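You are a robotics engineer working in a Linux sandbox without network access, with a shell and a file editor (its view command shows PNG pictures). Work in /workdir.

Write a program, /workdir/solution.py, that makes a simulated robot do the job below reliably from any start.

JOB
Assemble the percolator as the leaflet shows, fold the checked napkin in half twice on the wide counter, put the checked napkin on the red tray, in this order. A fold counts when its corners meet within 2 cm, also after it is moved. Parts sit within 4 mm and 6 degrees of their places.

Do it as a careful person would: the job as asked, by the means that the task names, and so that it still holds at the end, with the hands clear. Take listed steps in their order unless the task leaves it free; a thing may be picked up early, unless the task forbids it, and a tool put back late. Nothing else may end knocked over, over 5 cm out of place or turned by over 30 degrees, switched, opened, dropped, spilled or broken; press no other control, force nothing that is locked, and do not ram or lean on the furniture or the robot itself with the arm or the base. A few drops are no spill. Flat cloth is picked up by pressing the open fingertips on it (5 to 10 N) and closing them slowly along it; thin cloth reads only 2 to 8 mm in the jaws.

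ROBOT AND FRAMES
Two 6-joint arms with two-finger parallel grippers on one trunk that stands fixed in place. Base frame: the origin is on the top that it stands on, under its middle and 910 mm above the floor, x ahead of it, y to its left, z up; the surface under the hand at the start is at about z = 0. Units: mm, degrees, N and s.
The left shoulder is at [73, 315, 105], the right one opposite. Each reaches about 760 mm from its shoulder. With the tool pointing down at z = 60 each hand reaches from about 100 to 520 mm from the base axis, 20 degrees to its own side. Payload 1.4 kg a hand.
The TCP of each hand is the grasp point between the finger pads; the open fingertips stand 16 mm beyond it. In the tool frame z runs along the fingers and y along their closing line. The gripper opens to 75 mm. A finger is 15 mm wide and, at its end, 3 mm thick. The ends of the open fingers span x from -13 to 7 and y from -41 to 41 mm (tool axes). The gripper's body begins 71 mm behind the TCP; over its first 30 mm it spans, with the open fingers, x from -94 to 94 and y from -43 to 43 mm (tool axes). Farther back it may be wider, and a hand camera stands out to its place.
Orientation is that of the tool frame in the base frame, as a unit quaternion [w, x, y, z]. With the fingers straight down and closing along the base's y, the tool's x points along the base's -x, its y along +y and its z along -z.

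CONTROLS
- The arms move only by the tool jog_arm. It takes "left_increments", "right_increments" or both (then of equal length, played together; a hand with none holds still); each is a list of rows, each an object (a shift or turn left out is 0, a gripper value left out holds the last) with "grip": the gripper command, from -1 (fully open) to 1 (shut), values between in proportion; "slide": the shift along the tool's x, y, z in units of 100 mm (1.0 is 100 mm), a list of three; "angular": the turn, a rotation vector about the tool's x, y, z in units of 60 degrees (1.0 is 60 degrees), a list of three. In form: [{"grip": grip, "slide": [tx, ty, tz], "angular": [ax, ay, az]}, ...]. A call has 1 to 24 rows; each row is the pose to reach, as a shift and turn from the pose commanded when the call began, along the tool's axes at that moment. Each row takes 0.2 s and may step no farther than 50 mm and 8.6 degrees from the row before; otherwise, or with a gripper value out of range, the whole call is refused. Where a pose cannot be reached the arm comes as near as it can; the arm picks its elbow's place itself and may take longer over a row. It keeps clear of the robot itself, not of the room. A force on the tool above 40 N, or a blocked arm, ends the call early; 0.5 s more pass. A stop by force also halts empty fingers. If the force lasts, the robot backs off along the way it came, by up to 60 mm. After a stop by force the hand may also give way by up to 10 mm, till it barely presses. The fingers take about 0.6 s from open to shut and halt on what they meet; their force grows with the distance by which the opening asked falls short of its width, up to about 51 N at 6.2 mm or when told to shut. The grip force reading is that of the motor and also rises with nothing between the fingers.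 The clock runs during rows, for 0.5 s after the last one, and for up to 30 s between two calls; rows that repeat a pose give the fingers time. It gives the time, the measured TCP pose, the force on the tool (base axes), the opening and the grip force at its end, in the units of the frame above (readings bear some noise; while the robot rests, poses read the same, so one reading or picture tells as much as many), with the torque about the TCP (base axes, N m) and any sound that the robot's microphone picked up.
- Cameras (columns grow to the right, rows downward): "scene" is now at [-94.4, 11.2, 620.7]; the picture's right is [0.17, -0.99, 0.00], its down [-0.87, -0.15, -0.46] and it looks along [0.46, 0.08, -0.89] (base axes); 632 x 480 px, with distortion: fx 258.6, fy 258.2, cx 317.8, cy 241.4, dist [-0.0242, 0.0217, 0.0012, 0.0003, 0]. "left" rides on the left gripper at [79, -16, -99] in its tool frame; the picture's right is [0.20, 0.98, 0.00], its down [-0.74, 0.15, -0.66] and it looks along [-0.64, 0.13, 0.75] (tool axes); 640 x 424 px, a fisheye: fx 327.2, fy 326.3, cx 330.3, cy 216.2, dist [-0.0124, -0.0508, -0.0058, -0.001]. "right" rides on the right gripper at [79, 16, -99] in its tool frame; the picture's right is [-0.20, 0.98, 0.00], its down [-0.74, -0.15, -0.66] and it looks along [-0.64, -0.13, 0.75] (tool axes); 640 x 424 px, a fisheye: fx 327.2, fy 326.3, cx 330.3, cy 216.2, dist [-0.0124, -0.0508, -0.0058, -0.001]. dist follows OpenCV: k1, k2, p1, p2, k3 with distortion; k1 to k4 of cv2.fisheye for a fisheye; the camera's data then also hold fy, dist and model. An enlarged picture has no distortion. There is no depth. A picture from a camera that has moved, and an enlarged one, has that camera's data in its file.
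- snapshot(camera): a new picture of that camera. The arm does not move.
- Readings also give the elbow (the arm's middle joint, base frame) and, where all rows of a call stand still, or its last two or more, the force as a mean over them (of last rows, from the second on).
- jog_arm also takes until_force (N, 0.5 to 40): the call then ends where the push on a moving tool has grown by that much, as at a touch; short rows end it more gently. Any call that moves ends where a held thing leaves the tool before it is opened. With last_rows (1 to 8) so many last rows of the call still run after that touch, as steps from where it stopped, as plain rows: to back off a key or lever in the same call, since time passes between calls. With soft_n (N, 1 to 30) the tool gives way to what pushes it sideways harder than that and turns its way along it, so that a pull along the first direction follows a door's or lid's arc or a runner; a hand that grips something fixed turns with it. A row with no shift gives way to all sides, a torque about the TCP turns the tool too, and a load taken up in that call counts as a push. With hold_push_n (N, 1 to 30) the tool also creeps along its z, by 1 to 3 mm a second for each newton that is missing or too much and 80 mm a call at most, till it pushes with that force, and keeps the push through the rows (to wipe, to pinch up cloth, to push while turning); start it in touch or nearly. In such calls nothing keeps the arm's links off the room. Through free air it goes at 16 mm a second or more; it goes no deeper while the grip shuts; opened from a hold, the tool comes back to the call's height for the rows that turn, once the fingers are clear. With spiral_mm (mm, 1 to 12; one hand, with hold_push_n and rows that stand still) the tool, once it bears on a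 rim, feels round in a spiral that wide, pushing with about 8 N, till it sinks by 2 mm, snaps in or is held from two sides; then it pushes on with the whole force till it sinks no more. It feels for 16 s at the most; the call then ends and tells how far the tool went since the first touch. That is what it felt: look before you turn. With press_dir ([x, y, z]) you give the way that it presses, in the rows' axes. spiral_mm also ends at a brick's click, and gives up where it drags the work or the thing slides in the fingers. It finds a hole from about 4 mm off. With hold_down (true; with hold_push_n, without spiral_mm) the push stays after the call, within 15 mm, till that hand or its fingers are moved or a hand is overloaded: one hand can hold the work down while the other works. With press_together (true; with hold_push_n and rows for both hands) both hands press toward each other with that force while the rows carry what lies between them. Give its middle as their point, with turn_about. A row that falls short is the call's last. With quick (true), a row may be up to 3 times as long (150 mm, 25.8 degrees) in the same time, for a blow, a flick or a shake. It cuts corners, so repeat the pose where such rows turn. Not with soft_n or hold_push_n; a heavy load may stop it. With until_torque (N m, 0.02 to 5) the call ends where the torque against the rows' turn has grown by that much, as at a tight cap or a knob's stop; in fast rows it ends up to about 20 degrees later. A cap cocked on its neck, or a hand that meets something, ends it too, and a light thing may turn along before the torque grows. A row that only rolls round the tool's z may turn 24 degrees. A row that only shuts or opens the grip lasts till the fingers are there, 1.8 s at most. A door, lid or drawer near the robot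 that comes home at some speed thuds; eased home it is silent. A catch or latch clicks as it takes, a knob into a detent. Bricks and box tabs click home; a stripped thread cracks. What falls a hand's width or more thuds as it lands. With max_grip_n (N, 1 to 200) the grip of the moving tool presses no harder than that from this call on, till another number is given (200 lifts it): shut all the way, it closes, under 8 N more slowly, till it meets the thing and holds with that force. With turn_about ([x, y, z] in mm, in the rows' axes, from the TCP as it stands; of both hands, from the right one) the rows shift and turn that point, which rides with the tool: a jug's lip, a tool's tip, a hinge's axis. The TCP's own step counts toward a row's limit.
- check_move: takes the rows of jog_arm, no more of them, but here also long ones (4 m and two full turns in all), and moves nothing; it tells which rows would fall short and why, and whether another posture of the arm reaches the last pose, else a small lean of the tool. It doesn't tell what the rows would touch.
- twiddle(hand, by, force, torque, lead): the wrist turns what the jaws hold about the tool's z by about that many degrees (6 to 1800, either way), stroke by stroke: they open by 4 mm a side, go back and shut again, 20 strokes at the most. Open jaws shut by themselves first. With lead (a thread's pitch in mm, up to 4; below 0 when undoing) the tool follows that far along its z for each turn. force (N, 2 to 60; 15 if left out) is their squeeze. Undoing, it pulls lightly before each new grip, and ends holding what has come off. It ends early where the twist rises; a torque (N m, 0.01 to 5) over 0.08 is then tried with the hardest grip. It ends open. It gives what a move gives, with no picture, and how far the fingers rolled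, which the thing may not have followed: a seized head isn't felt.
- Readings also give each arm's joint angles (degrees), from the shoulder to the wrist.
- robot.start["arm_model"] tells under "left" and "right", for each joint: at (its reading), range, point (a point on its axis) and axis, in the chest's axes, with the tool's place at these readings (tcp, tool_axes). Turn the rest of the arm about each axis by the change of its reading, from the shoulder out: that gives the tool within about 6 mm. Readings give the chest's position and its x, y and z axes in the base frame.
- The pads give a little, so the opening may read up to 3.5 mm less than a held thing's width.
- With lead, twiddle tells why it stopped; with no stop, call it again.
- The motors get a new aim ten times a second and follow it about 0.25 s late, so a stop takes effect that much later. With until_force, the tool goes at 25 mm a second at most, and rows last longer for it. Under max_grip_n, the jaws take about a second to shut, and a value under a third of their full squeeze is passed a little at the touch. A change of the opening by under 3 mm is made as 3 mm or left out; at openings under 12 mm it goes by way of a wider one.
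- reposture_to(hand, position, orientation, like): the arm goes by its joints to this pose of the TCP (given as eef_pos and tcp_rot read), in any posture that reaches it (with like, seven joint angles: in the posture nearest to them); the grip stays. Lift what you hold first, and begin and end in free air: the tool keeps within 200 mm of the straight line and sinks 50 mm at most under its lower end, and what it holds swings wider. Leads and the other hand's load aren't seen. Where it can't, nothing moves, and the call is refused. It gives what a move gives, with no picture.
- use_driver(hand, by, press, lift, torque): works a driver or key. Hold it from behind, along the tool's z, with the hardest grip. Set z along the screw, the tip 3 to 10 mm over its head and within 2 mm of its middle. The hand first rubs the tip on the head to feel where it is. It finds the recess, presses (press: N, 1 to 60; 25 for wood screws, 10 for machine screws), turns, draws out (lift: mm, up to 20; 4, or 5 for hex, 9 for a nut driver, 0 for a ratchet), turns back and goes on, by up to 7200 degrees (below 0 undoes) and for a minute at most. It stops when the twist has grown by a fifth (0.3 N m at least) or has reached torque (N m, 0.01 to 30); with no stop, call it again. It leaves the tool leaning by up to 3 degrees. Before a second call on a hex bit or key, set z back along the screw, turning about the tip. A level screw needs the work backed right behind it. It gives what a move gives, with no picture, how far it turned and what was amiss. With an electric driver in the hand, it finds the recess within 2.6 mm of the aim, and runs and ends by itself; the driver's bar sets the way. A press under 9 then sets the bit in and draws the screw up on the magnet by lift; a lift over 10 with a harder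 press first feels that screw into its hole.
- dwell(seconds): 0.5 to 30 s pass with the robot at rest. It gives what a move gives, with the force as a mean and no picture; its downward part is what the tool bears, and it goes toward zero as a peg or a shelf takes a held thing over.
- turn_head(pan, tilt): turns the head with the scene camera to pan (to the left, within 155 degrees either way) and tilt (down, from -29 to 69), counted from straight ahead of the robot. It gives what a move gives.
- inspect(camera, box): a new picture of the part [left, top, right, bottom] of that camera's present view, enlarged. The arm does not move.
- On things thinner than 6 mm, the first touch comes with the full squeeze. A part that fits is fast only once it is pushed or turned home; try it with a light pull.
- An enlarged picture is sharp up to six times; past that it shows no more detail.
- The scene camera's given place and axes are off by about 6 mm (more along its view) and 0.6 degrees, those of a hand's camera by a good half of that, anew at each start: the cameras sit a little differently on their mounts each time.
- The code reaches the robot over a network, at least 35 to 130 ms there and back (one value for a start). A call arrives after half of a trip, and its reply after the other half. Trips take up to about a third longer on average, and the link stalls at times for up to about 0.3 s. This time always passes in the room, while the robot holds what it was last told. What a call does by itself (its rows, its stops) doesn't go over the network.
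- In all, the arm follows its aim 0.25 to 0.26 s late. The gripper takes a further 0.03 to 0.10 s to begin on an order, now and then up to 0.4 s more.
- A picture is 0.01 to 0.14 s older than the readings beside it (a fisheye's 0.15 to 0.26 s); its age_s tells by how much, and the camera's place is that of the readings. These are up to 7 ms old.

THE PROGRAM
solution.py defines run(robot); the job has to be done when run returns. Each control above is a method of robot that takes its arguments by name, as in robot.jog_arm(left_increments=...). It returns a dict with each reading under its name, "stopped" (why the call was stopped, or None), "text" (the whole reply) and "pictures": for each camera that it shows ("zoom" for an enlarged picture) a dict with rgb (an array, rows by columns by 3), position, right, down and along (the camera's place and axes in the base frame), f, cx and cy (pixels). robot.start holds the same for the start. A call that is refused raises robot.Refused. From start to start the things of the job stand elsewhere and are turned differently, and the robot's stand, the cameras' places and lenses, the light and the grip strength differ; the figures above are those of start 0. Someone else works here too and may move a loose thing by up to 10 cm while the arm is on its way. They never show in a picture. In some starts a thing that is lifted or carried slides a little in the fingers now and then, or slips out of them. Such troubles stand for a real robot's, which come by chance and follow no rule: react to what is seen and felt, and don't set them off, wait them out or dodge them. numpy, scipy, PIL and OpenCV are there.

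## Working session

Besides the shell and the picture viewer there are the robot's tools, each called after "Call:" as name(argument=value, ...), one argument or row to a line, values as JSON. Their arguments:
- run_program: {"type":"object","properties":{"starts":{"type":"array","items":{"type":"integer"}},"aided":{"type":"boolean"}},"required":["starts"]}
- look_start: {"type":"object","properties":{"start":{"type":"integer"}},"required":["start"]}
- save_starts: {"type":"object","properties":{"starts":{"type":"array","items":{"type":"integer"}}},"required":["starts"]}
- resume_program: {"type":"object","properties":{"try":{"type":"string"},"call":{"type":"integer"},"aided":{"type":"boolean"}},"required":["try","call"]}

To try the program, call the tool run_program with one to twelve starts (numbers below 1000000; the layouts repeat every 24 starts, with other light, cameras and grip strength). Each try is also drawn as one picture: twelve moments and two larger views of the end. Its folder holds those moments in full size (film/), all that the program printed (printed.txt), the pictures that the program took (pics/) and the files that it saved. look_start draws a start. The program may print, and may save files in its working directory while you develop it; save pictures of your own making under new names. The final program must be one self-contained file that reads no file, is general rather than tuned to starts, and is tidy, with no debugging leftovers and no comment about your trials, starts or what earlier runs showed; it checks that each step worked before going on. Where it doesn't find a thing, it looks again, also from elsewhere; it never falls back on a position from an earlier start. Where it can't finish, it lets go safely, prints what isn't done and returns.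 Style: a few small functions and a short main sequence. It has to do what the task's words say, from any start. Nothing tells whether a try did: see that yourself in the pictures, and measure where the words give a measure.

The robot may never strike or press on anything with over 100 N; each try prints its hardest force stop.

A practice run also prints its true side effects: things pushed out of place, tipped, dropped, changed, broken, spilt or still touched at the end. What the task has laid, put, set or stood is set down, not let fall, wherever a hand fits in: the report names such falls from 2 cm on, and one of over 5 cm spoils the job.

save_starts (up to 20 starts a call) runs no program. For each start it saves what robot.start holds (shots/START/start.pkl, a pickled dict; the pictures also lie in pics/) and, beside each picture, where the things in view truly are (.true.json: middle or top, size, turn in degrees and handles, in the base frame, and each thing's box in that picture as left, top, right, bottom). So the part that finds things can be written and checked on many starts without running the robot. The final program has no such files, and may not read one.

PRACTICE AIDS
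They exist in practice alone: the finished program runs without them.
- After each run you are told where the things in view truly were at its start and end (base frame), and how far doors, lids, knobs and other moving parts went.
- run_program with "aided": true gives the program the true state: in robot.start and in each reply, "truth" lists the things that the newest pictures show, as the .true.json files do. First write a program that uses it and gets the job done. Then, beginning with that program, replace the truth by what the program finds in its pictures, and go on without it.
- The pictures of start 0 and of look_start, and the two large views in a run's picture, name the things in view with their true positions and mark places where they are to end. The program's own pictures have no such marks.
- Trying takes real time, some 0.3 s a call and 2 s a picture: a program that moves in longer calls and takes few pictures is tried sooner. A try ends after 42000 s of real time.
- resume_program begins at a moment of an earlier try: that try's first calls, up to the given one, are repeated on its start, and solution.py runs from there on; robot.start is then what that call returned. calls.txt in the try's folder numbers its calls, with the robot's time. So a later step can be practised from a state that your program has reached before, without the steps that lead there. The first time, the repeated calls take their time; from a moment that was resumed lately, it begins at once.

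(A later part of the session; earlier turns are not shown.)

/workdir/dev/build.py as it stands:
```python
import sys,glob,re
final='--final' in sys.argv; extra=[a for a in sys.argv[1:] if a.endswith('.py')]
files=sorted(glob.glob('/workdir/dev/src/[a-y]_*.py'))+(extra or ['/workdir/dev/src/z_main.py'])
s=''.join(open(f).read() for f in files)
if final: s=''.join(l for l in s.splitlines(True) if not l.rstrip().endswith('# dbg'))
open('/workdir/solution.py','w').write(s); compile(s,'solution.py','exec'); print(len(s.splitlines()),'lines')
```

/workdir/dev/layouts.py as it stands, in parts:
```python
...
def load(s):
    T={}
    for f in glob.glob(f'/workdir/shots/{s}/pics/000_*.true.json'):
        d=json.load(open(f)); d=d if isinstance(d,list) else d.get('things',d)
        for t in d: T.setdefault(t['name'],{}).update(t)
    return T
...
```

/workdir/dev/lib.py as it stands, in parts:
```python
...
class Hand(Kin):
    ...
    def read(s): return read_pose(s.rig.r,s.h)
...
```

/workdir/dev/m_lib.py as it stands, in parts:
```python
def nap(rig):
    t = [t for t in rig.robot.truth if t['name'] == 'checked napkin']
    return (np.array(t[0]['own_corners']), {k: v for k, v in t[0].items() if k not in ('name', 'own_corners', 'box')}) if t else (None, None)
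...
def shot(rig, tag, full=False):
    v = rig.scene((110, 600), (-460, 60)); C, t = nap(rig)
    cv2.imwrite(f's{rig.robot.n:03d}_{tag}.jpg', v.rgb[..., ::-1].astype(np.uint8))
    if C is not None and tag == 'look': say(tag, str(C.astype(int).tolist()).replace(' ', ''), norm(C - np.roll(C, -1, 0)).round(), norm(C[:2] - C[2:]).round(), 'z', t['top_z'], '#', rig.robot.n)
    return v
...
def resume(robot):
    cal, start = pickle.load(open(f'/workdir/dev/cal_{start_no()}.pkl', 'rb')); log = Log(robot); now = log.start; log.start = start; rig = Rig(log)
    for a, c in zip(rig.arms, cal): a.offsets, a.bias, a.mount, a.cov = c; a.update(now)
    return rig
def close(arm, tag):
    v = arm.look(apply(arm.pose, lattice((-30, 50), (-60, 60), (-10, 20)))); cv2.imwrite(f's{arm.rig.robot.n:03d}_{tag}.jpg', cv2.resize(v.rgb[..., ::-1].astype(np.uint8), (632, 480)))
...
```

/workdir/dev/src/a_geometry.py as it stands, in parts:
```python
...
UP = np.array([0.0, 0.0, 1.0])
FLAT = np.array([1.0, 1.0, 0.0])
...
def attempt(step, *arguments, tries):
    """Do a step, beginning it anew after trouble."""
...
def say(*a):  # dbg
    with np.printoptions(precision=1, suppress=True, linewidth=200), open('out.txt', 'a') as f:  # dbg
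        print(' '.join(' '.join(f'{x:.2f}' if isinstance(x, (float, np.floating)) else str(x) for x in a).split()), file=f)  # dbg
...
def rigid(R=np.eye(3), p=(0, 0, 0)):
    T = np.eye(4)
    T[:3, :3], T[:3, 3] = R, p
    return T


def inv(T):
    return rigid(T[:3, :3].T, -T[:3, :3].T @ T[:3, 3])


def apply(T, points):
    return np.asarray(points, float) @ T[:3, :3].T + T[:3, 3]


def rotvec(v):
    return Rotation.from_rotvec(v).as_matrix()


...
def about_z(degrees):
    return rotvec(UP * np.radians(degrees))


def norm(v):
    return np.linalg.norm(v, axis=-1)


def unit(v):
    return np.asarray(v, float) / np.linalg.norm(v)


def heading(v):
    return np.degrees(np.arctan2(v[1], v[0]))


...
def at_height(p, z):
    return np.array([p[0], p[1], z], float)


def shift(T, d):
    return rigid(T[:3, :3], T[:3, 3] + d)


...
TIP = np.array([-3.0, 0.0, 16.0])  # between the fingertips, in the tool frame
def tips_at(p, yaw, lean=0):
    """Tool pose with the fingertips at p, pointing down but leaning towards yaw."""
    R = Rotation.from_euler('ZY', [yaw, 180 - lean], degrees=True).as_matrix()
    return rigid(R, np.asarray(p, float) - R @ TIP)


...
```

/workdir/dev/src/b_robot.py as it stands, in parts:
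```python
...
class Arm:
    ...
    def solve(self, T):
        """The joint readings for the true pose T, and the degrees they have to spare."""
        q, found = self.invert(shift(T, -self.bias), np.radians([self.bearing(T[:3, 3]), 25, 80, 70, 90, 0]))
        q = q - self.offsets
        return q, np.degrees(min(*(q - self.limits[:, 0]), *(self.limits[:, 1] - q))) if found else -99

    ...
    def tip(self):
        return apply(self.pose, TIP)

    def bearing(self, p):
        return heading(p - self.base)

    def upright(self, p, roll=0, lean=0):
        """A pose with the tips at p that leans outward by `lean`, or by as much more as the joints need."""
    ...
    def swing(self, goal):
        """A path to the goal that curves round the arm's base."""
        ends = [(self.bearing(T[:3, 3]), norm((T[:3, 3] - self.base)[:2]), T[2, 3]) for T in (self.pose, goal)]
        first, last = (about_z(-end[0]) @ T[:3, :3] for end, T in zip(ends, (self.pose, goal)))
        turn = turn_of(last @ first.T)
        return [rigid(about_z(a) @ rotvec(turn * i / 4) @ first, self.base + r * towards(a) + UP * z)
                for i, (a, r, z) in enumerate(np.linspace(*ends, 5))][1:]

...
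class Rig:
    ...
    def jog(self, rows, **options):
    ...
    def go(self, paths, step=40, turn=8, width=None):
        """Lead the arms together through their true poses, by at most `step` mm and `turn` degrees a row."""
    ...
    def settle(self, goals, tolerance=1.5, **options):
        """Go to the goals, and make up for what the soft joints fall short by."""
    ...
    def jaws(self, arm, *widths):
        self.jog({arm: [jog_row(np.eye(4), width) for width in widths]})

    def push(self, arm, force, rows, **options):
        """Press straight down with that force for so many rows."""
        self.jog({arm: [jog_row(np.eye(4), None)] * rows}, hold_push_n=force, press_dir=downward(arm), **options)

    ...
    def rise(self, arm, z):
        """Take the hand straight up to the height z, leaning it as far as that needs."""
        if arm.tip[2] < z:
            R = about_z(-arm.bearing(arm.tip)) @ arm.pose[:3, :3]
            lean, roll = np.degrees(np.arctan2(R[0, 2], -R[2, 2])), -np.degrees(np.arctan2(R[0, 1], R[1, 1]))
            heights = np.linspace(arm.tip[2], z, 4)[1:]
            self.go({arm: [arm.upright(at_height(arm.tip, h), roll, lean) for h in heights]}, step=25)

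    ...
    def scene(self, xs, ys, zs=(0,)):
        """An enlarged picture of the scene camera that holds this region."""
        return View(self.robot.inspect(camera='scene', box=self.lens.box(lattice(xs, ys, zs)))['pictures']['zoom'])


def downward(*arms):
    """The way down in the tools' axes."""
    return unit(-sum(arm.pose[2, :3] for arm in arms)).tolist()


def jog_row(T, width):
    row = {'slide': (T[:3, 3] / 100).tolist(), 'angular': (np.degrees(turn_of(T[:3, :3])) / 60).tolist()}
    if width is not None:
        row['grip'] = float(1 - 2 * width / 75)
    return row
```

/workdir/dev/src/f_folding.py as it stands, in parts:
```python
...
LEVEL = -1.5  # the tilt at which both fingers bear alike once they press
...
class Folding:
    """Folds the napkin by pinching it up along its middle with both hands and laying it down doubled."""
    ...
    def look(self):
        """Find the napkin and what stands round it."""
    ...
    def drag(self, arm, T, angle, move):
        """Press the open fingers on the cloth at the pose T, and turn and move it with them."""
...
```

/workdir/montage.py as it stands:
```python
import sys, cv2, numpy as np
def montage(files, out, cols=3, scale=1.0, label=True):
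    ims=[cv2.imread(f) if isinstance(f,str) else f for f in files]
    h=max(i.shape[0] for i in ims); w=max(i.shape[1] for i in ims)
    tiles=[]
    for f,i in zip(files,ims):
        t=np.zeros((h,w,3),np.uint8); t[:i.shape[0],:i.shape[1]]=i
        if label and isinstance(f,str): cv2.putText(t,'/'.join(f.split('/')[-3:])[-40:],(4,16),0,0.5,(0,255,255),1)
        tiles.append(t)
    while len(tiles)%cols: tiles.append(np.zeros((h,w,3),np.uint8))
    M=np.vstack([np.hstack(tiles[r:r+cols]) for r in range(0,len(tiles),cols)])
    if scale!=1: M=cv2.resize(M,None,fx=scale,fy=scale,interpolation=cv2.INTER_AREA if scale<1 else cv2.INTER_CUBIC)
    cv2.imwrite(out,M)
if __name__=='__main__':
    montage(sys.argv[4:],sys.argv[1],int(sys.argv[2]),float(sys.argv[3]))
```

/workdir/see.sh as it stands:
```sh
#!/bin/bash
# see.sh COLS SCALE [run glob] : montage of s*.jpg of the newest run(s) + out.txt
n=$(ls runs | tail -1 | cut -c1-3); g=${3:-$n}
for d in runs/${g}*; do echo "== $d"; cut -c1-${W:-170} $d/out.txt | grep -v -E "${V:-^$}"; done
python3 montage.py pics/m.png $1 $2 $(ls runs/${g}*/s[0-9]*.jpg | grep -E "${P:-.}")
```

```bash
cd /workdir; V='obst' ./see.sh 6 0.41
```

```text
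== runs/043_start4
look [[419,-110,1],[399,-125,3],[394,-113,3],[414,-123,1]] [25. 13. 22. 14.] [25. 15.] z 29.00 # 3
look [[439,-273,1],[417,-262,3],[426,-252,3],[425,-274,1]] [25. 13. 22. 14.] [25. 15.] z 26.00 # 12
scoop 60 45 [ 283.5 -167.3 0. ] -50.98 1 158.47
cal l [ -2. -4. -10. 1. 0. 0.] 0.78 1.00
touch [-9.3 12.3 -0.6]
in 43.91 2.92 slid [13.1 13.1 13.1 13.1]
width 2.10 [147.9 124.8 124.1 139.1]
NOTE None ['left hand out of reach, approached as far as the arm can: row 5 (row 5: the arm is stretched; short by 3.0 mm and 0.0 degrees)']
look [[431,-336,1],[406,-313,4],[414,-300,5],[391,-333,1]] [34. 15. 40. 40.] [40. 25.] z 39.00 # 34
scoop 60 45 [ 285.1 -207.9 0. ] -56.15 1 168.81
cal l [ 5. -2. 1. -0. 1. 1.] 0.67 1.00
touch [-8.3 14.1 -1.6]
in 45.24 5.56 slid [26.4 27.2 28. 27.2]
width 1.40 [169.8 137.6 131.6 145.6]
look [[391,-360,1],[376,-349,2],[395,-328,1],[351,-349,1]] [19. 28. 49. 41.] [32. 25.] z 39.00 # 56
scoop 68 55 [ 293.2 -213.3 0. ] -77.52 1 128.28
cal l [ 7. -6. -2. 0. 1. 0.] 0.84 1.00
touch [-2.4 15.4 0. ]
in 54.66 7.09 slid [ 7. 10.7 13. 10.3]
width 0.00 [112.2 101.9 87.8 96.1]
look [[401,-365,1],[385,-358,2],[401,-340,1],[358,-358,1]] [17. 24. 47. 44.] [25. 27.] z 39.00 # 78
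scoop 50 45 [ 294. -239. 0.] -75.48 1 171.19
cal l [-0. -0. 4. -0. 0. -0.] 0.81 1.00
touch [-3.7 15.7 -0.8]
in 43.16 3.84 slid [11.9 13.6 13.6 14.8]
width 0.00 [110.9 101.8 89.1 97. ]
look [[408,-377,1],[391,-372,2],[406,-355,1],[364,-374,1]] [18. 23. 46. 44.] [22. 27.] z 40.00 # 100
```

View /workdir/pics/m.png

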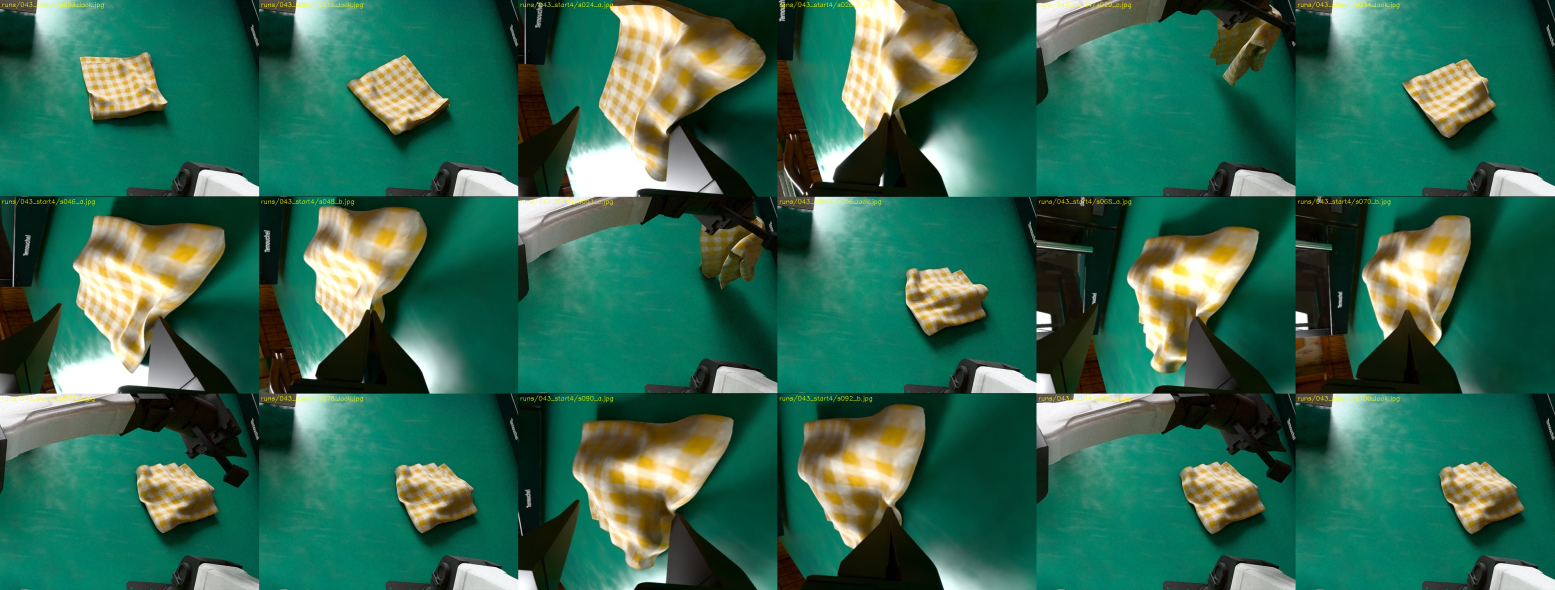

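```bash
cd /workdir
cat > dev/m_c2.py <<'E'
def pose_of(arm, p, u, tilt, flip):
    R = rotvec(np.cross(u, UP) * np.radians(tilt)) @ tips_at(p, heading(u) + 90 * flip)[:3, :3]
    return rigid(R, p - R @ TIP)
def run(robot):
    global PRESS
    rig = resume(robot); F = Folding(rig); R = rig.right
    try:
        F.look()
        for W, s, PRESS in [(72, 28, 25), (60, 28, 25), (72, 28, 15), (50, 28, 28)]:
            u = unit(F.corners[3] - F.corners[1]); tip = F.corners[3]; H = 240 - s - W + 10
            g = tip - u * (s + W / 2); flip = max((1, -1), key=lambda f: R.solve(pose_of(R, g, u, 20, f))[1])
            def Q(p, t=0):
                return max((pose_of(R, p, u, t + a, flip) for a in range(0, 60, 2)), key=lambda T: min(R.solve(T)[1], 3))
            rig.go({R: R.swing(R.upright(g + UP * 200))}, width=W); rig.go({R: Q(g + UP * 45)}); rig.settle({R: Q(g + UP * 18, -1.5)}, 1.2)
            rig.push(R, PRESS, 8); ends = apply(R.pose, [(-3, W / 2, 16), (-3, -W / 2, 16)]); ends = ends[np.argsort(ends @ u)]
            say(W, PRESS, 'pressed', R.tip - g, 'in/out z', ends[:, 2]); C0 = F.C
            attempt(F.squeeze, [R], tries=4)
            close(R, 'b'); say('  width', R.width, 'moved', (nap(rig)[0] - C0) @ u, (R.tip - g) @ u)
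            rig.go({R: [Q(g + UP * 60), Q(g - u * 10 + UP * 100, 10)]}, step=15); shot(rig, 'c'); C = nap(rig)[0]; say('  z', C[:, 2] - R.tip[2])
            o = g + u * 15
            if C[:, 2].min() > 25:
                o = np.array([375, -165, 0.])
                rig.go({R: [Q(g - u * 50 + UP * 180, 40), Q(g - u * 50 + UP * (H + 45), 50)]}, step=15); shot(rig, 'c')
                rig.go({R: [Q(o - u * (H * .6 + 30) + UP * (H + 30), 45), Q(o - u * (H * .6) + UP * (H - 10), 40), Q(o - u * (H * .6 - 45) + UP * (H - 55), 30)]}, step=15)
            else: shot(rig, 'c')
            rig.go({R: [Q(o - u * 25 + UP * 55, 10), Q(o + UP * 14, -1.5)]}, step=15); rig.push(R, 6, 5); close(R, 'c')
            A = R.read; rig.jog({R: [jog_row(inv(A) @ shift(A, u * w / 2), w) for w in (*range(14, W + 1, 6), W)]}, hold_push_n=8, press_dir=downward(R)); close(R, 'd')
            rig.go({R: Q(R.tip + UP * 70)}, step=15); rig.rise(R, 180); F.look()
    except (Trouble, StopIteration) as e: say('FAILED', e); shot(rig, 'fail')
E
python3 dev/build.py dev/m_lib.py dev/m_c2.py
```

```text
1150 lines
```

Call:
resume_program(
  try="032_start4",
  call=84,
  aided=true,
)

```text
start 4: the program ran to its end; ended at 270 s after 83 calls; force stops 0; side effects: none; picture: runs/044_start4/film.png
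truly, at the start (base frame, mm): percolator middle [410.0, 139.0, 58.0], turned -155.0 degrees; pump stem middle [406.0, 322.0, 56.0], turned -88.0 degrees; coil spring middle [348.0, 385.0, 12.0], turned -88.0 degrees; coffee strainer middle [408.0, 449.0, 22.0], turned -88.0 degrees; spreader disc middle [276.0, 445.0, 10.0], turned -88.0 degrees; percolator lid middle [288.0, 321.0, 24.0], turned -88.0 degrees; checked napkin middle [375.0, -202.0, 0.0], its own corners [[186.0, -38.0, 1.0], [214.0, -380.0, 1.0], [555.0, -359.0, 1.0], [527.0, -17.0, 1.0]], 100% lying open; wide counter top [400.0, 20.0, 0.0], turned -90.0 degrees; red tray top [344.0, 381.0, 4.0], turned -88.0 degrees; red tray middle [344.0, 381.0, 6.0], turned -88.0 degrees; microwave door middle [481.0, -543.0, 144.0], turned to 0.0 degrees (shut 0.0, open 100.0); orange t-shirt middle [195.0, 744.0, 2.0], its own corners (two of the hem, then the upper outer ends) [[362.0, 975.0, 2.0], [29.0, 975.0, 2.0], [-57.0, 629.0, 3.0], [447.0, 629.0, 3.0]], the middle of its top edge [195.0, 541.0, 2.0], 100% lying open; microwave time dial middle [236.0, -518.0, 149.0], turned to 0.0 degrees (shut 0.0, open 330.0); microwave stop button middle [258.0, -527.0, 47.0], slid to -0.0 (shut 0.0, open 2.0); microwave start button middle [214.0, -527.0, 47.0], slid to -0.0 (shut 0.0, open 2.0); microwave turntable middle [472.0, -713.0, 49.0], turned to 0.0 degrees (shut 0.0, open 90.0)
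truly, at the end (base frame, mm): percolator middle [410.0, 139.0, 58.0], turned -155.0 degrees; pump stem middle [406.0, 322.0, 56.0], turned -88.0 degrees; coil spring middle [348.0, 385.0, 12.0], turned -88.0 degrees; coffee strainer middle [408.0, 449.0, 22.0], turned -88.0 degrees; spreader disc middle [276.0, 445.0, 10.0], turned -88.0 degrees; percolator lid middle [288.0, 321.0, 24.0], turned -88.0 degrees; checked napkin middle [415.0, -80.0, 7.0], its own corners [[451.0, 17.0, 1.0], [435.0, -19.0, 2.0], [464.0, -21.0, 2.0], [450.0, -2.0, 1.0]], 27% lying open; wide counter top [400.0, 20.0, 0.0], turned -90.0 degrees; red tray top [344.0, 381.0, 4.0], turned -88.0 degrees; microwave time dial middle [236.0, -518.0, 149.0], turned to 0.0 degrees (shut 0.0, open 330.0); microwave door middle [481.0, -543.0, 144.0], turned to 0.0 degrees (shut 0.0, open 100.0); red tray middle [344.0, 381.0, 6.0], turned -88.0 degrees; microwave stop button middle [258.0, -527.0, 47.0], slid to -0.0 (shut 0.0, open 2.0); microwave start button middle [214.0, -527.0, 47.0], slid to -0.0 (shut 0.0, open 2.0); glass dish middle [425.0, -728.0, 296.0], turned 180.0 degrees
truly, parts that move: microwave door turns from 0 (shut) to 100 (open) degrees: 0 at the start, 0 to 0 on the way, 0 at the end; microwave time dial turns from 0 (shut) to 330 (open) degrees: 0 at the start, 0 to 0 on the way, 0 at the end; microwave stop button slides from 0 (shut) to 2 (open) mm: -0 at the start, -0 to -0 on the way, -0 at the end; microwave start button slides from 0 (shut) to 2 (open) mm: -0 at the start, -0 to -0 on the way, -0 at the end; microwave turntable turns from 0 (shut) to 90 (open) degrees: 0 at the start, 0 to 0 on the way, 0 at the end
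```

```bash
cd /workdir; V='obst|NOTE' P='s0(0[4-9]|[1-9])|s1' ./see.sh 6 0.41
```

```text
== runs/044_start4
look [[419,-110,1],[399,-125,3],[394,-113,3],[414,-123,1]] [25. 13. 22. 14.] [25. 15.] z 29.00 # 3
72 25 pressed [-1.4 1. 3.3] in/out z [3. 3.6]
width 7.40 moved [-27.1 -25.7 -28.1 -30.7] 0.94
z [-44.8 -13.8 -1.8 -44.8]
look [[452,-61,1],[432,-73,3],[436,-83,3],[449,-80,1]] [23. 11. 13. 19.] [27. 18.] z 31.00 # 23
60 25 pressed [1.1 0.3 5.8] in/out z [5.5 6. ]
width 6.10 moved [ 5.8 -28.5 -23.4 6.1] -9.90
z [-28.4 -12.4 -8.4 -28.4]
look [[471,-20,1],[459,-57,3],[463,-43,3],[468,-38,1]] [39. 15. 7. 18.] [24. 21.] z 31.00 # 43
72 15 pressed [ 1.8 -1.1 13.1] in/out z [ 9.2 17.1]
width 2.60 moved [ 17.4 -7.1 -19.8 17.8] -3.74
z [-48.2 -16.2 -19.2 -48.2]
look [[467,5,1],[445,-37,4],[447,-45,2],[466,-14,1]] [48. 8. 36. 19.] [54. 31.] z 32.00 # 63
50 28 pressed [ 5.6 1.3 14.7] in/out z [ 9.8 19.6]
width 10.20 moved [45.4 47.1 63.3 45. ] 29.27
z [-11.5 -10.5 -10.5 -11.5]
look [[451,17,1],[435,-19,2],[464,-21,2],[450,-2,1]] [39. 29. 24. 19.] [40. 23.] z 32.00 # 83
```

View /workdir/pics/m.png

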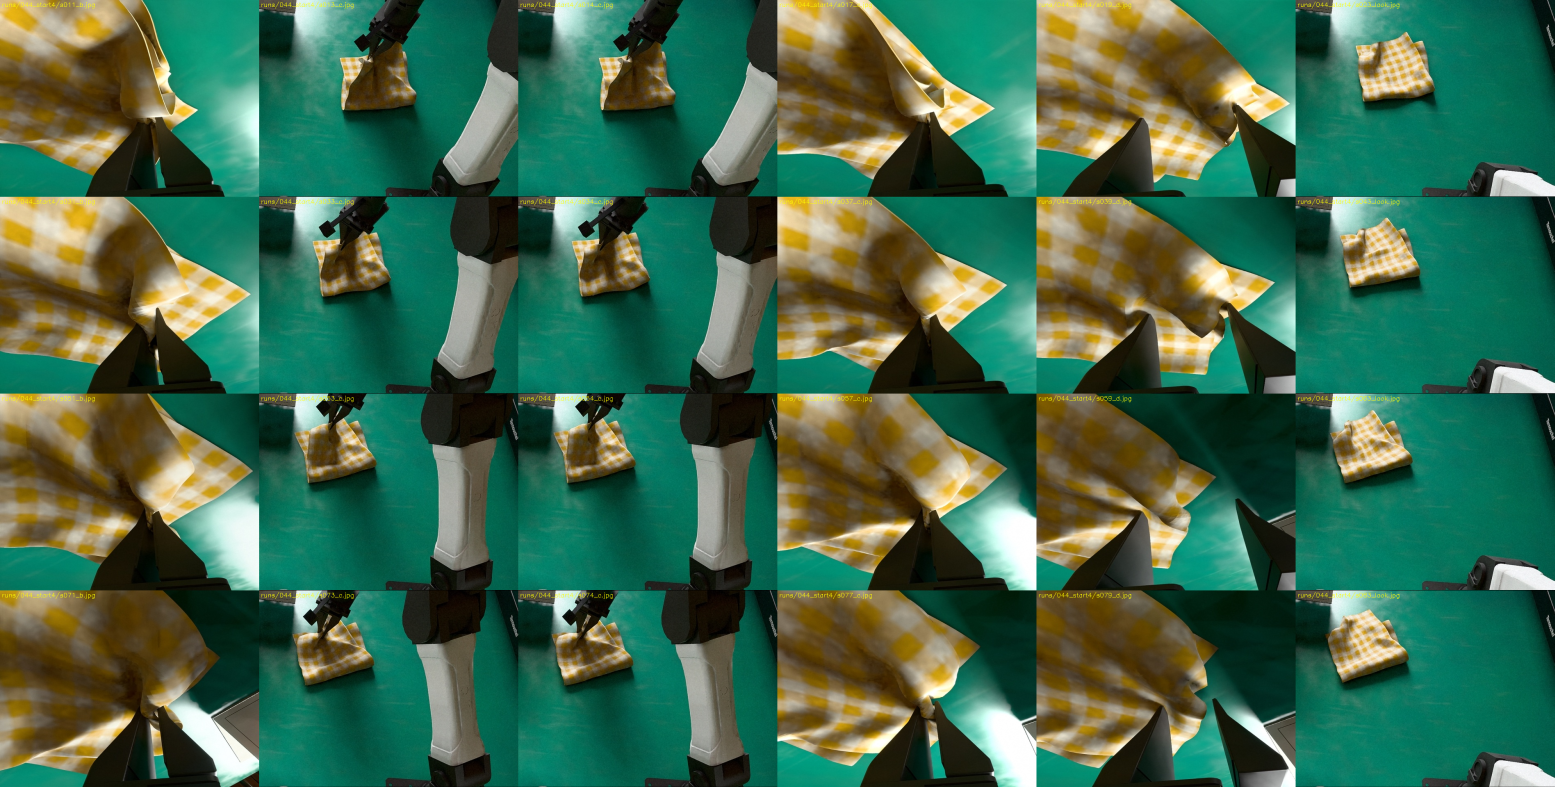

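```bash
cd /workdir; python3 - <<'E'
s=open('dev/m_c2.py').read()
s=s[:s.index('def run')]+'''def run(robot):
    global PRESS
    rig = resume(robot); F = Folding(rig); R = rig.right
    try:
        F.look()
        for W, s, PRESS in [(75, 28, 28), (75, 28, 28), (75, 40, 28), (62, 28, 28), (75, 28, 18)]:
            m = F.corners.mean(0); ang = 45 - heading(F.C.mean(0) - m); mv = np.array([315, -220, 0]) - m
            if norm(mv) > 25 or abs(ang) > 15:
                M = about_z(R.bearing(m)) @ tips_at(m, 0, LEVEL)[:3, :3] @ about_z(ang / 2)
                F.drag(R, rigid(M, m - M @ TIP), ang, mv); F.look()
            u = unit(F.corners[3] - F.corners[1]); tip = F.corners[3]; H = 240 - s - W + 10
            g = tip - u * (s + W / 2); flip = max((1, -1), key=lambda f: R.solve(pose_of(R, g, u, 20, f))[1])
            def Q(p, t=0):
                return max((pose_of(R, p, u, t + a, flip) for a in range(0, 70, 2)), key=lambda T: min(R.solve(T)[1], 3))
            rig.go({R: R.swing(R.upright(g + UP * 200))}, width=W); rig.go({R: Q(g + UP * 45)}); rig.settle({R: Q(g + UP * 18, -1.5)}, 1.2)
            rig.push(R, PRESS, 8); ends = apply(R.pose, [(-3, W / 2, 16), (-3, -W / 2, 16)]); ends = ends[np.argsort(ends @ u)]
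            say(W, s, PRESS, 'pressed', R.tip - g, 'in/out z', ends[:, 2]); C0 = F.C
            attempt(F.squeeze, [R], tries=4)
            close(R, 'b'); say('  width', R.width, 'moved', (nap(rig)[0] - C0) @ u, (R.tip - g) @ u)
            rig.go({R: Q(g + UP * 80)}, step=15); rig.go({R: Q(g - u * 15 + UP * 120)}, step=15); close(R, 'c'); C = nap(rig)[0]; say('  z', C[:, 2] - R.tip[2], R.tip[2])
            o = g + u * 15
            if C[:, 2].min() > 25:
                o = np.array([365, -175, 0.])
                rig.go({R: [Q(g - u * 40 + UP * 170), Q(g - u * 40 + UP * (H + 45))]}, step=15); shot(rig, 'c')
                rig.go({R: [Q(o - u * (H * .6 + 30) + UP * (H + 30)), Q(o - u * (H * .6) + UP * (H - 10)), Q(o - u * (H * .6 - 35) + UP * (H - 55))]}, step=15)
            else: shot(rig, 'c')
            rig.go({R: [Q(o - u * 25 + UP * 55), Q(o + UP * 20)]}, step=15); close(R, 'c')
            rig.jaws(R, 20, 35, 50, 65, 75); close(R, 'd')
            rig.go({R: Q(R.tip + UP * 70)}, step=15); rig.rise(R, 180); F.look()
    except (Trouble, StopIteration) as e: say('FAILED', e); shot(rig, 'fail')
'''
open('dev/m_c2.py','w').write(s)
E
python3 dev/build.py dev/m_lib.py dev/m_c2.py
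```

```text
1154 lines
```

Call:
resume_program(
  try="032_start4",
  call=84,
  aided=true,
)

```text
start 4: the program ran to its end; ended at 397 s after 149 calls; force stops 0; side effects: none; picture: runs/045_start4/film.png
truly, at the start (base frame, mm): percolator middle [410.0, 139.0, 58.0], turned -155.0 degrees; pump stem middle [406.0, 322.0, 56.0], turned -88.0 degrees; coil spring middle [348.0, 385.0, 12.0], turned -88.0 degrees; coffee strainer middle [408.0, 449.0, 22.0], turned -88.0 degrees; spreader disc middle [276.0, 445.0, 10.0], turned -88.0 degrees; percolator lid middle [288.0, 321.0, 24.0], turned -88.0 degrees; checked napkin middle [375.0, -202.0, 0.0], its own corners [[186.0, -38.0, 1.0], [214.0, -380.0, 1.0], [555.0, -359.0, 1.0], [527.0, -17.0, 1.0]], 100% lying open; wide counter top [400.0, 20.0, 0.0], turned -90.0 degrees; red tray top [344.0, 381.0, 4.0], turned -88.0 degrees; red tray middle [344.0, 381.0, 6.0], turned -88.0 degrees; microwave door middle [481.0, -543.0, 144.0], turned to 0.0 degrees (shut 0.0, open 100.0); orange t-shirt middle [195.0, 744.0, 2.0], its own corners (two of the hem, then the upper outer ends) [[362.0, 975.0, 2.0], [29.0, 975.0, 2.0], [-57.0, 629.0, 3.0], [447.0, 629.0, 3.0]], the middle of its top edge [195.0, 541.0, 2.0], 100% lying open; microwave time dial middle [236.0, -518.0, 149.0], turned to 0.0 degrees (shut 0.0, open 330.0); microwave stop button middle [258.0, -527.0, 47.0], slid to -0.0 (shut 0.0, open 2.0); microwave start button middle [214.0, -527.0, 47.0], slid to -0.0 (shut 0.0, open 2.0); microwave turntable middle [472.0, -713.0, 49.0], turned to 0.0 degrees (shut 0.0, open 90.0)
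truly, at the end (base frame, mm): percolator middle [410.0, 139.0, 58.0], turned -155.0 degrees; pump stem middle [406.0, 322.0, 56.0], turned -88.0 degrees; coil spring middle [348.0, 385.0, 12.0], turned -88.0 degrees; coffee strainer middle [408.0, 449.0, 22.0], turned -88.0 degrees; spreader disc middle [276.0, 445.0, 10.0], turned -88.0 degrees; percolator lid middle [288.0, 321.0, 24.0], turned -88.0 degrees; checked napkin middle [311.0, -196.0, 12.0], its own corners [[372.0, -164.0, 24.0], [351.0, -180.0, 1.0], [363.0, -162.0, 1.0], [215.0, -132.0, 1.0]], 28% lying open; wide counter top [400.0, 20.0, 0.0], turned -90.0 degrees; red tray top [344.0, 381.0, 4.0], turned -88.0 degrees; microwave time dial middle [236.0, -518.0, 149.0], turned to 0.0 degrees (shut 0.0, open 330.0); microwave door middle [481.0, -543.0, 144.0], turned to 0.0 degrees (shut 0.0, open 100.0); red tray middle [344.0, 381.0, 6.0], turned -88.0 degrees; microwave stop button middle [258.0, -527.0, 47.0], slid to -0.0 (shut 0.0, open 2.0); microwave start button middle [214.0, -527.0, 47.0], slid to -0.0 (shut 0.0, open 2.0); glass dish middle [425.0, -728.0, 296.0], turned 180.0 degrees
truly, parts that move: microwave door turns from 0 (shut) to 100 (open) degrees: 0 at the start, 0 to 0 on the way, 0 at the end; microwave time dial turns from 0 (shut) to 330 (open) degrees: 0 at the start, 0 to 0 on the way, 0 at the end; microwave stop button slides from 0 (shut) to 2 (open) mm: -0 at the start, -0 to -0 on the way, -0 at the end; microwave start button slides from 0 (shut) to 2 (open) mm: -0 at the start, -0 to -0 on the way, -0 at the end; microwave turntable turns from 0 (shut) to 90 (open) degrees: 0 at the start, 0 to 0 on the way, 0 at the end
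```

```bash
cd /workdir; V='obst|NOTE' P='_[bcd].jpg' ./see.sh 10 0.25
```

```text
== runs/045_start4
look [[419,-110,1],[399,-125,3],[394,-113,3],[414,-123,1]] [25. 13. 22. 14.] [25. 15.] z 29.00 # 3
look [[410,-147,1],[387,-156,3],[385,-143,3],[401,-158,1]] [25. 13. 22. 14.] [25. 14.] z 27.00 # 12
75 28 28 pressed [-0.8 3. 2. ] in/out z [1.6 2.4]
width 4.30 moved [-30.9 -30.6 -29.8 -30.2] -2.08
z [-112.9 -12.9 -13.9 -112.9] 113.86
look [[414,-147,1],[369,-163,2],[376,-159,2],[407,-153,1]] [48. 8. 32. 9.] [40. 39.] z 34.00 # 32
look [[402,-159,1],[355,-172,2],[363,-168,3],[394,-166,1]] [49. 9. 31. 11.] [40. 39.] z 32.00 # 41
75 28 28 pressed [3.1 4.5 2.1] in/out z [1.6 2.7]
width 10.60 moved [-23.8 -8.7 -21.8 -23.5] 6.58
z [-115.8 -4.8 5.2 -115.8] 116.84
look [[404,-173,1],[337,-173,6],[356,-171,4],[393,-181,1]] [67. 19. 38. 14.] [48. 57.] z 43.00 # 60
look [[402,-182,1],[333,-170,2],[352,-173,2],[390,-188,1]] [70. 19. 41. 13.] [51. 60.] z 35.00 # 69
75 40 28 pressed [ 2.7 -1. 1.6] in/out z [1.2 2. ]
width 7.50 moved [0.3 0.2 2.1 4. ] -5.62
z [-120. -91. -66. -120.] 120.97
look [[401,-181,2],[346,-215,2],[374,-179,3],[391,-180,1]] [65. 46. 17. 10.] [27. 57.] z 54.00 # 89
look [[378,-167,2],[333,-214,2],[349,-173,3],[368,-168,1]] [65. 44. 20. 10.] [30. 58.] z 40.00 # 98
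62 28 28 pressed [0.1 0.2 3.1] in/out z [3.4 2.7]
width 5.10 moved [-7.7 6.5 -7. -2.8] -9.52
z [-113.6 -22.6 -45.6 -113.6] 114.61
look [[376,-158,1],[362,-172,3],[366,-156,3],[369,-158,1]] [20. 16. 4. 7.] [10. 16.] z 45.00 # 118
look [[358,-192,1],[340,-200,2],[365,-167,1],[351,-189,1]] [20. 41. 26. 8.] [26. 16.] z 34.00 # 127
75 28 18 pressed [-2.2 -0.4 1.9] in/out z [2.4 1.4]
width 3.50 moved [-10.5 7.9 -23. 2.1] -9.21
z [ -1.4 -0.4 -29.4 -5.4] 118.44
look [[372,-164,24],[351,-180,1],[363,-162,1],[215,-132,1]] [ 35. 22. 151. 162.] [ 25. 144.] z 47.00 # 149
```

```bash
cd /workdir
python3 - <<'E'
s=open('dev/m_c2.py').read()
s=s[:s.index('def run')]+'''def run(robot):
    rig = resume(robot); F = Folding(rig); R = rig.right
    try:
        F.look()
        for s, force, tilt in [(48, 8, 0), (48, 8, 0), (38, 8, 0), (58, 8, 0)]:
            m = F.corners.mean(0); ang = 35 - heading(F.C.mean(0) - m); mv = np.array([400, -200, 0]) - m; W = min(s + 16, 75)
            if norm(mv) > 40 or abs(ang) > 20:
                M = about_z(R.bearing(m)) @ tips_at(m, 0, LEVEL)[:3, :3] @ about_z(ang / 2)
                F.drag(R, rigid(M, m - M @ TIP), ang, mv); F.look()
            m = F.corners.mean(0); tip = max(F.corners, key=lambda c: norm(c - F.C.mean(0) * FLAT)); u = unit(m - tip); H = 235 - s
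            g = tip + u * (s - W / 2); flip = max((1, -1), key=lambda f: R.solve(pose_of(R, g, u, 20, f))[1])
            def Q(p, t=0):
                return max((pose_of(R, p, u, t + a, flip) for a in range(0, 70, 2)), key=lambda T: min(R.solve(T)[1], 3))
            rig.go({R: R.swing(R.upright(g + UP * 200))}, width=W); rig.go({R: Q(g + UP * 55)}); rig.settle({R: Q(g + UP * 25, tilt)}, 1.2)
            rig.push(R, force, 10); ends = apply(R.pose, [(-3, W / 2, 16), (-3, -W / 2, 16)]); ends = ends[np.argsort(ends @ u)]
            say(W, s, 'pressed', R.tip - g, 'out/in z', ends[:, 2]); C0 = F.C; close(R, 'a'); A = R.read
            try: rig.jog({R: [jog_row(inv(A) @ shift(A, u * (W - max(w, 8)) / 2), w) for w in (W, *range(W - 4, 12, -4), 0, 0, 0)]}, hold_push_n=force, press_dir=downward(R))
            except Trouble: attempt(F.squeeze, [R], tries=4)
            close(R, 'b'); say('  width', R.width, 'moved', (nap(rig)[0] - C0) @ u, (R.tip - g) @ u); g = at_height(R.tip, 0)
            rig.go({R: Q(g + UP * 50)}, step=15); rig.go({R: [Q(g + u * 30 + UP * 120), Q(g + u * 80 + UP * (H + 50))]}, step=15); shot(rig, 'c'); C = nap(rig)[0]; say('  hang', (C - R.tip) @ u, (C - R.tip) @ np.cross(UP, u), C[:, 2] - R.tip[2])
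            o = np.array([320, -255, 0.])
            rig.go({R: [Q(o + u * (H * .8 + 30) + UP * (H + 30)), Q(o + u * (H * .8) + UP * (H - 10)), Q(o + u * (H * .8 - 45) + UP * (H - 55)), Q(o + u * 25 + UP * 45), Q(o + UP * 12)]}, step=15); shot(rig, 'c')
            rig.jaws(R, 25, 45, 65); rig.go({R: Q(R.tip + UP * 70)}, step=15); rig.rise(R, 180); F.look()
    except (Trouble, StopIteration) as e: say('FAILED', e); shot(rig, 'fail')
'''
open('dev/m_c2.py','w').write(s)
E
python3 dev/build.py dev/m_lib.py dev/m_c2.py
```

```text
1148 lines
```

Call:
resume_program(
  try="032_start4",
  call=84,
  aided=true,
)

```text
start 4: the program ran to its end; ended at 305 s after 99 calls; force stops 0; side effects: none; picture: runs/046_start4/film.png
truly, at the start (base frame, mm): percolator middle [410.0, 139.0, 58.0], turned -155.0 degrees; pump stem middle [406.0, 322.0, 56.0], turned -88.0 degrees; coil spring middle [348.0, 385.0, 12.0], turned -88.0 degrees; coffee strainer middle [408.0, 449.0, 22.0], turned -88.0 degrees; spreader disc middle [276.0, 445.0, 10.0], turned -88.0 degrees; percolator lid middle [288.0, 321.0, 24.0], turned -88.0 degrees; checked napkin middle [375.0, -202.0, 0.0], its own corners [[186.0, -38.0, 1.0], [214.0, -380.0, 1.0], [555.0, -359.0, 1.0], [527.0, -17.0, 1.0]], 100% lying open; wide counter top [400.0, 20.0, 0.0], turned -90.0 degrees; red tray top [344.0, 381.0, 4.0], turned -88.0 degrees; red tray middle [344.0, 381.0, 6.0], turned -88.0 degrees; microwave door middle [481.0, -543.0, 144.0], turned to 0.0 degrees (shut 0.0, open 100.0); orange t-shirt middle [195.0, 744.0, 2.0], its own corners (two of the hem, then the upper outer ends) [[362.0, 975.0, 2.0], [29.0, 975.0, 2.0], [-57.0, 629.0, 3.0], [447.0, 629.0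, 3.0]], the middle of its top edge [195.0, 541.0, 2.0], 100% lying open; microwave time dial middle [236.0, -518.0, 149.0], turned to 0.0 degrees (shut 0.0, open 330.0); microwave stop button middle [258.0, -527.0, 47.0], slid to -0.0 (shut 0.0, open 2.0); microwave start button middle [214.0, -527.0, 47.0], slid to -0.0 (shut 0.0, open 2.0); microwave turntable middle [472.0, -713.0, 49.0], turned to 0.0 degrees (shut 0.0, open 90.0)
truly, at the end (base frame, mm): percolator middle [410.0, 139.0, 58.0], turned -155.0 degrees; pump stem middle [406.0, 322.0, 56.0], turned -88.0 degrees; coil spring middle [348.0, 385.0, 12.0], turned -88.0 degrees; coffee strainer middle [408.0, 449.0, 22.0], turned -88.0 degrees; spreader disc middle [276.0, 445.0, 10.0], turned -88.0 degrees; percolator lid middle [288.0, 321.0, 24.0], turned -88.0 degrees; checked napkin middle [374.0, -215.0, 8.0], its own corners [[464.0, -110.0, 1.0], [448.0, -272.0, 1.0], [479.0, -245.0, 1.0], [451.0, -87.0, 4.0]], 31% lying open; wide counter top [400.0, 20.0, 0.0], turned -90.0 degrees; red tray top [344.0, 381.0, 4.0], turned -88.0 degrees; microwave time dial middle [236.0, -518.0, 149.0], turned to 0.0 degrees (shut 0.0, open 330.0); microwave door middle [481.0, -543.0, 144.0], turned to -0.0 degrees (shut 0.0, open 100.0); red tray middle [344.0, 381.0, 6.0], turned -88.0 degrees; microwave stop button middle [258.0, -527.0, 47.0], slid to -0.0 (shut 0.0, open 2.0); microwave start button middle [214.0, -527.0, 47.0], slid to -0.0 (shut 0.0, open 2.0); glass dish middle [425.0, -728.0, 296.0], turned 180.0 degrees
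truly, parts that move: microwave door turns from 0 (shut) to 100 (open) degrees: 0 at the start, 0 to 0 on the way, -0 at the end; microwave time dial turns from 0 (shut) to 330 (open) degrees: 0 at the start, 0 to 0 on the way, 0 at the end; microwave stop button slides from 0 (shut) to 2 (open) mm: -0 at the start, -0 to -0 on the way, -0 at the end; microwave start button slides from 0 (shut) to 2 (open) mm: -0 at the start, -0 to -0 on the way, -0 at the end; microwave turntable turns from 0 (shut) to 90 (open) degrees: 0 at the start, 0 to 0 on the way, 0 at the end
```

```bash
cd /workdir; V='obst|NOTE' P='s0(1[3-9]|[2-9])|s1' ./see.sh 6 0.38
```

```text
== runs/046_start4
look [[419,-110,1],[399,-125,3],[394,-113,3],[414,-123,1]] [25. 13. 22. 14.] [25. 15.] z 29.00 # 3
look [[474,-147,1],[451,-152,3],[451,-140,3],[464,-157,1]] [24. 12. 21. 14.] [24. 14.] z 26.00 # 12
64 48 pressed [-4.2 0.3 -0.2] out/in z [-0.3 -0.1]
width 5.80 moved [ 0. -1.4 -1.4 -0.9] 25.63
hang [ 4.9 10. 9.2 -8.4] [-11.2 -28.1 -13.7 23.4] [-197.5 -162.5 -161.5 -201.5]
look [[472,-174,1],[456,-204,3],[452,-189,4],[447,-149,1]] [34. 16. 40. 35.] [25. 56.] z 35.00 # 32
64 48 pressed [-1.6 1.3 -0.2] out/in z [-0.5 0. ]
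width 2.60 moved [3.6 3.1 1.4 4.9] 28.11
hang [-5.7 11. 13.2 2.2] [ 7.7 -17.2 -12.7 23.9] [-189.1 -150.1 -151.1 -193.1]
look [[450,-187,1],[439,-207,2],[446,-190,2],[442,-164,3]] [23. 18. 26. 24.] [ 5. 43.] z 57.00 # 50
54 38 pressed [-1.3 -0.4 3.2] out/in z [3.3 3.1]
width 1.80 moved [-7. -8. -9. -7.] 18.47
hang [ 82. 46.5 60. 106.2] [-73.7 -51.2 -62.9 -71.7] [-99.8 -96.8 -96.8 -97.8]
look [[456,-280,1],[471,-394,1],[484,-378,1],[443,-258,3]] [115. 21. 127. 26.] [102. 139.] z 44.00 # 70
look [[465,-108,1],[477,-222,1],[490,-207,1],[453,-86,3]] [115. 20. 127. 25.] [102. 138.] z 43.00 # 79
74 58 pressed [-2.2 1.2 2.4] out/in z [2.4 2.4]
width 2.20 moved [ 0. -6. -6. 0.] 30.28
hang [157.1 15.1 55. 179.6] [-61.2 -57.7 -82.6 -50.2] [-90.9 -87.9 -73.9 -88.9]
look [[464,-110,1],[448,-272,1],[479,-245,1],[451,-87,4]] [163. 41. 160. 27.] [136. 185.] z 36.00 # 99
```

View /workdir/pics/m.png

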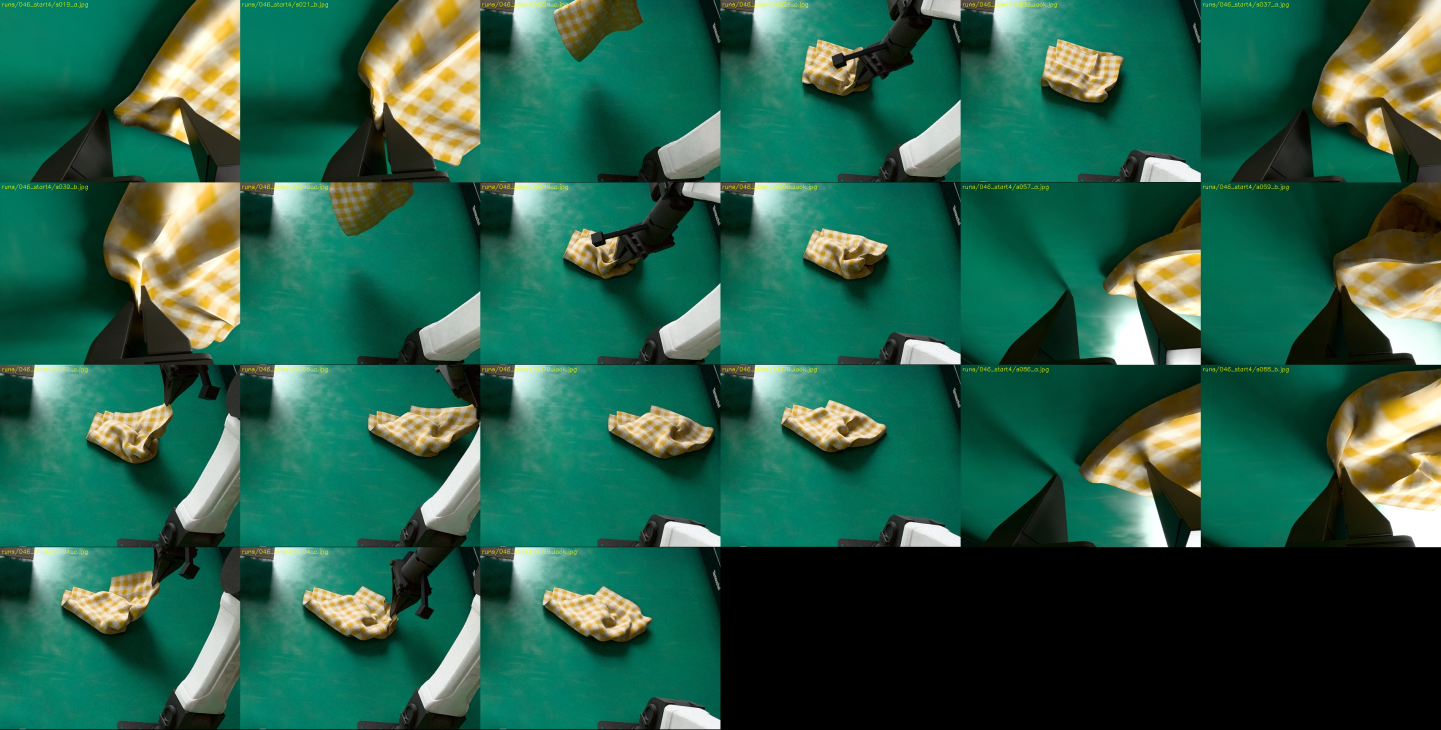

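```bash
cd /workdir
cat dev/layouts.py | head -30; python3 - <<'E'
import json,glob
names=set()
for f in glob.glob('/workdir/shots/*/pics/*scene.true.json'):
    d=json.load(open(f)); d=d if isinstance(d,list) else d.get('things',d)
    for t in d: names.add(t['name'])
print(names)
E
```

```text
import json,pickle,numpy as np,glob
def load(s):
    T={}
    for f in glob.glob(f'/workdir/shots/{s}/pics/000_*.true.json'):
        d=json.load(open(f)); d=d if isinstance(d,list) else d.get('things',d)
        for t in d: T.setdefault(t['name'],{}).update(t)
    return T
def layout(s):
    T=load(s); C=np.array(T['checked napkin']['own_corners'],float); p=T['percolator']; a=np.radians(p['yaw'])
    pot=np.array([p['centre'][0]+9.5*np.cos(a),p['centre'][1]+9.5*np.sin(a),0]); u=C[3]-C[0]+C[2]-C[1]
    door=T['microwave door']['centre'][1] if 'microwave door' in T else np.nan
    return dict(C=C,c=C.mean(0)*[1,1,0],yaw=np.degrees(np.arctan2(u[1],u[0])),pot=pot,handle=(p['yaw']+360)%360-180,door=door,tray=T['red tray'].get('top',T['red tray'].get('centre')),tyaw=T['red tray']['yaw']%90)
if __name__=='__main__':
    for s in range(24):
        l=layout(s); ml=(l['C'][0]+l['C'][3])/2
        print(s,l['c'][:2].round(),round(l['yaw']),'pot',l['pot'][:2].round(),round(l['handle']),'door',l['door'],'tray',l['tray'][:2],round(l['tyaw']),'pot-midleft',(l['pot']-ml)[:2].round())
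{'coffee strainer', 'spreader disc', 'red tray', 'percolator leaflet', 'percolator', 'microwave door', 'microwave turntable', 'pump stem', 'microwave time dial', 'orange t-shirt', 'microwave start button', 'coil spring', 'percolator lid', 'checked napkin', 'toaster cancel button', 'splint basket', 'microwave stop button', 'wide counter'}
```

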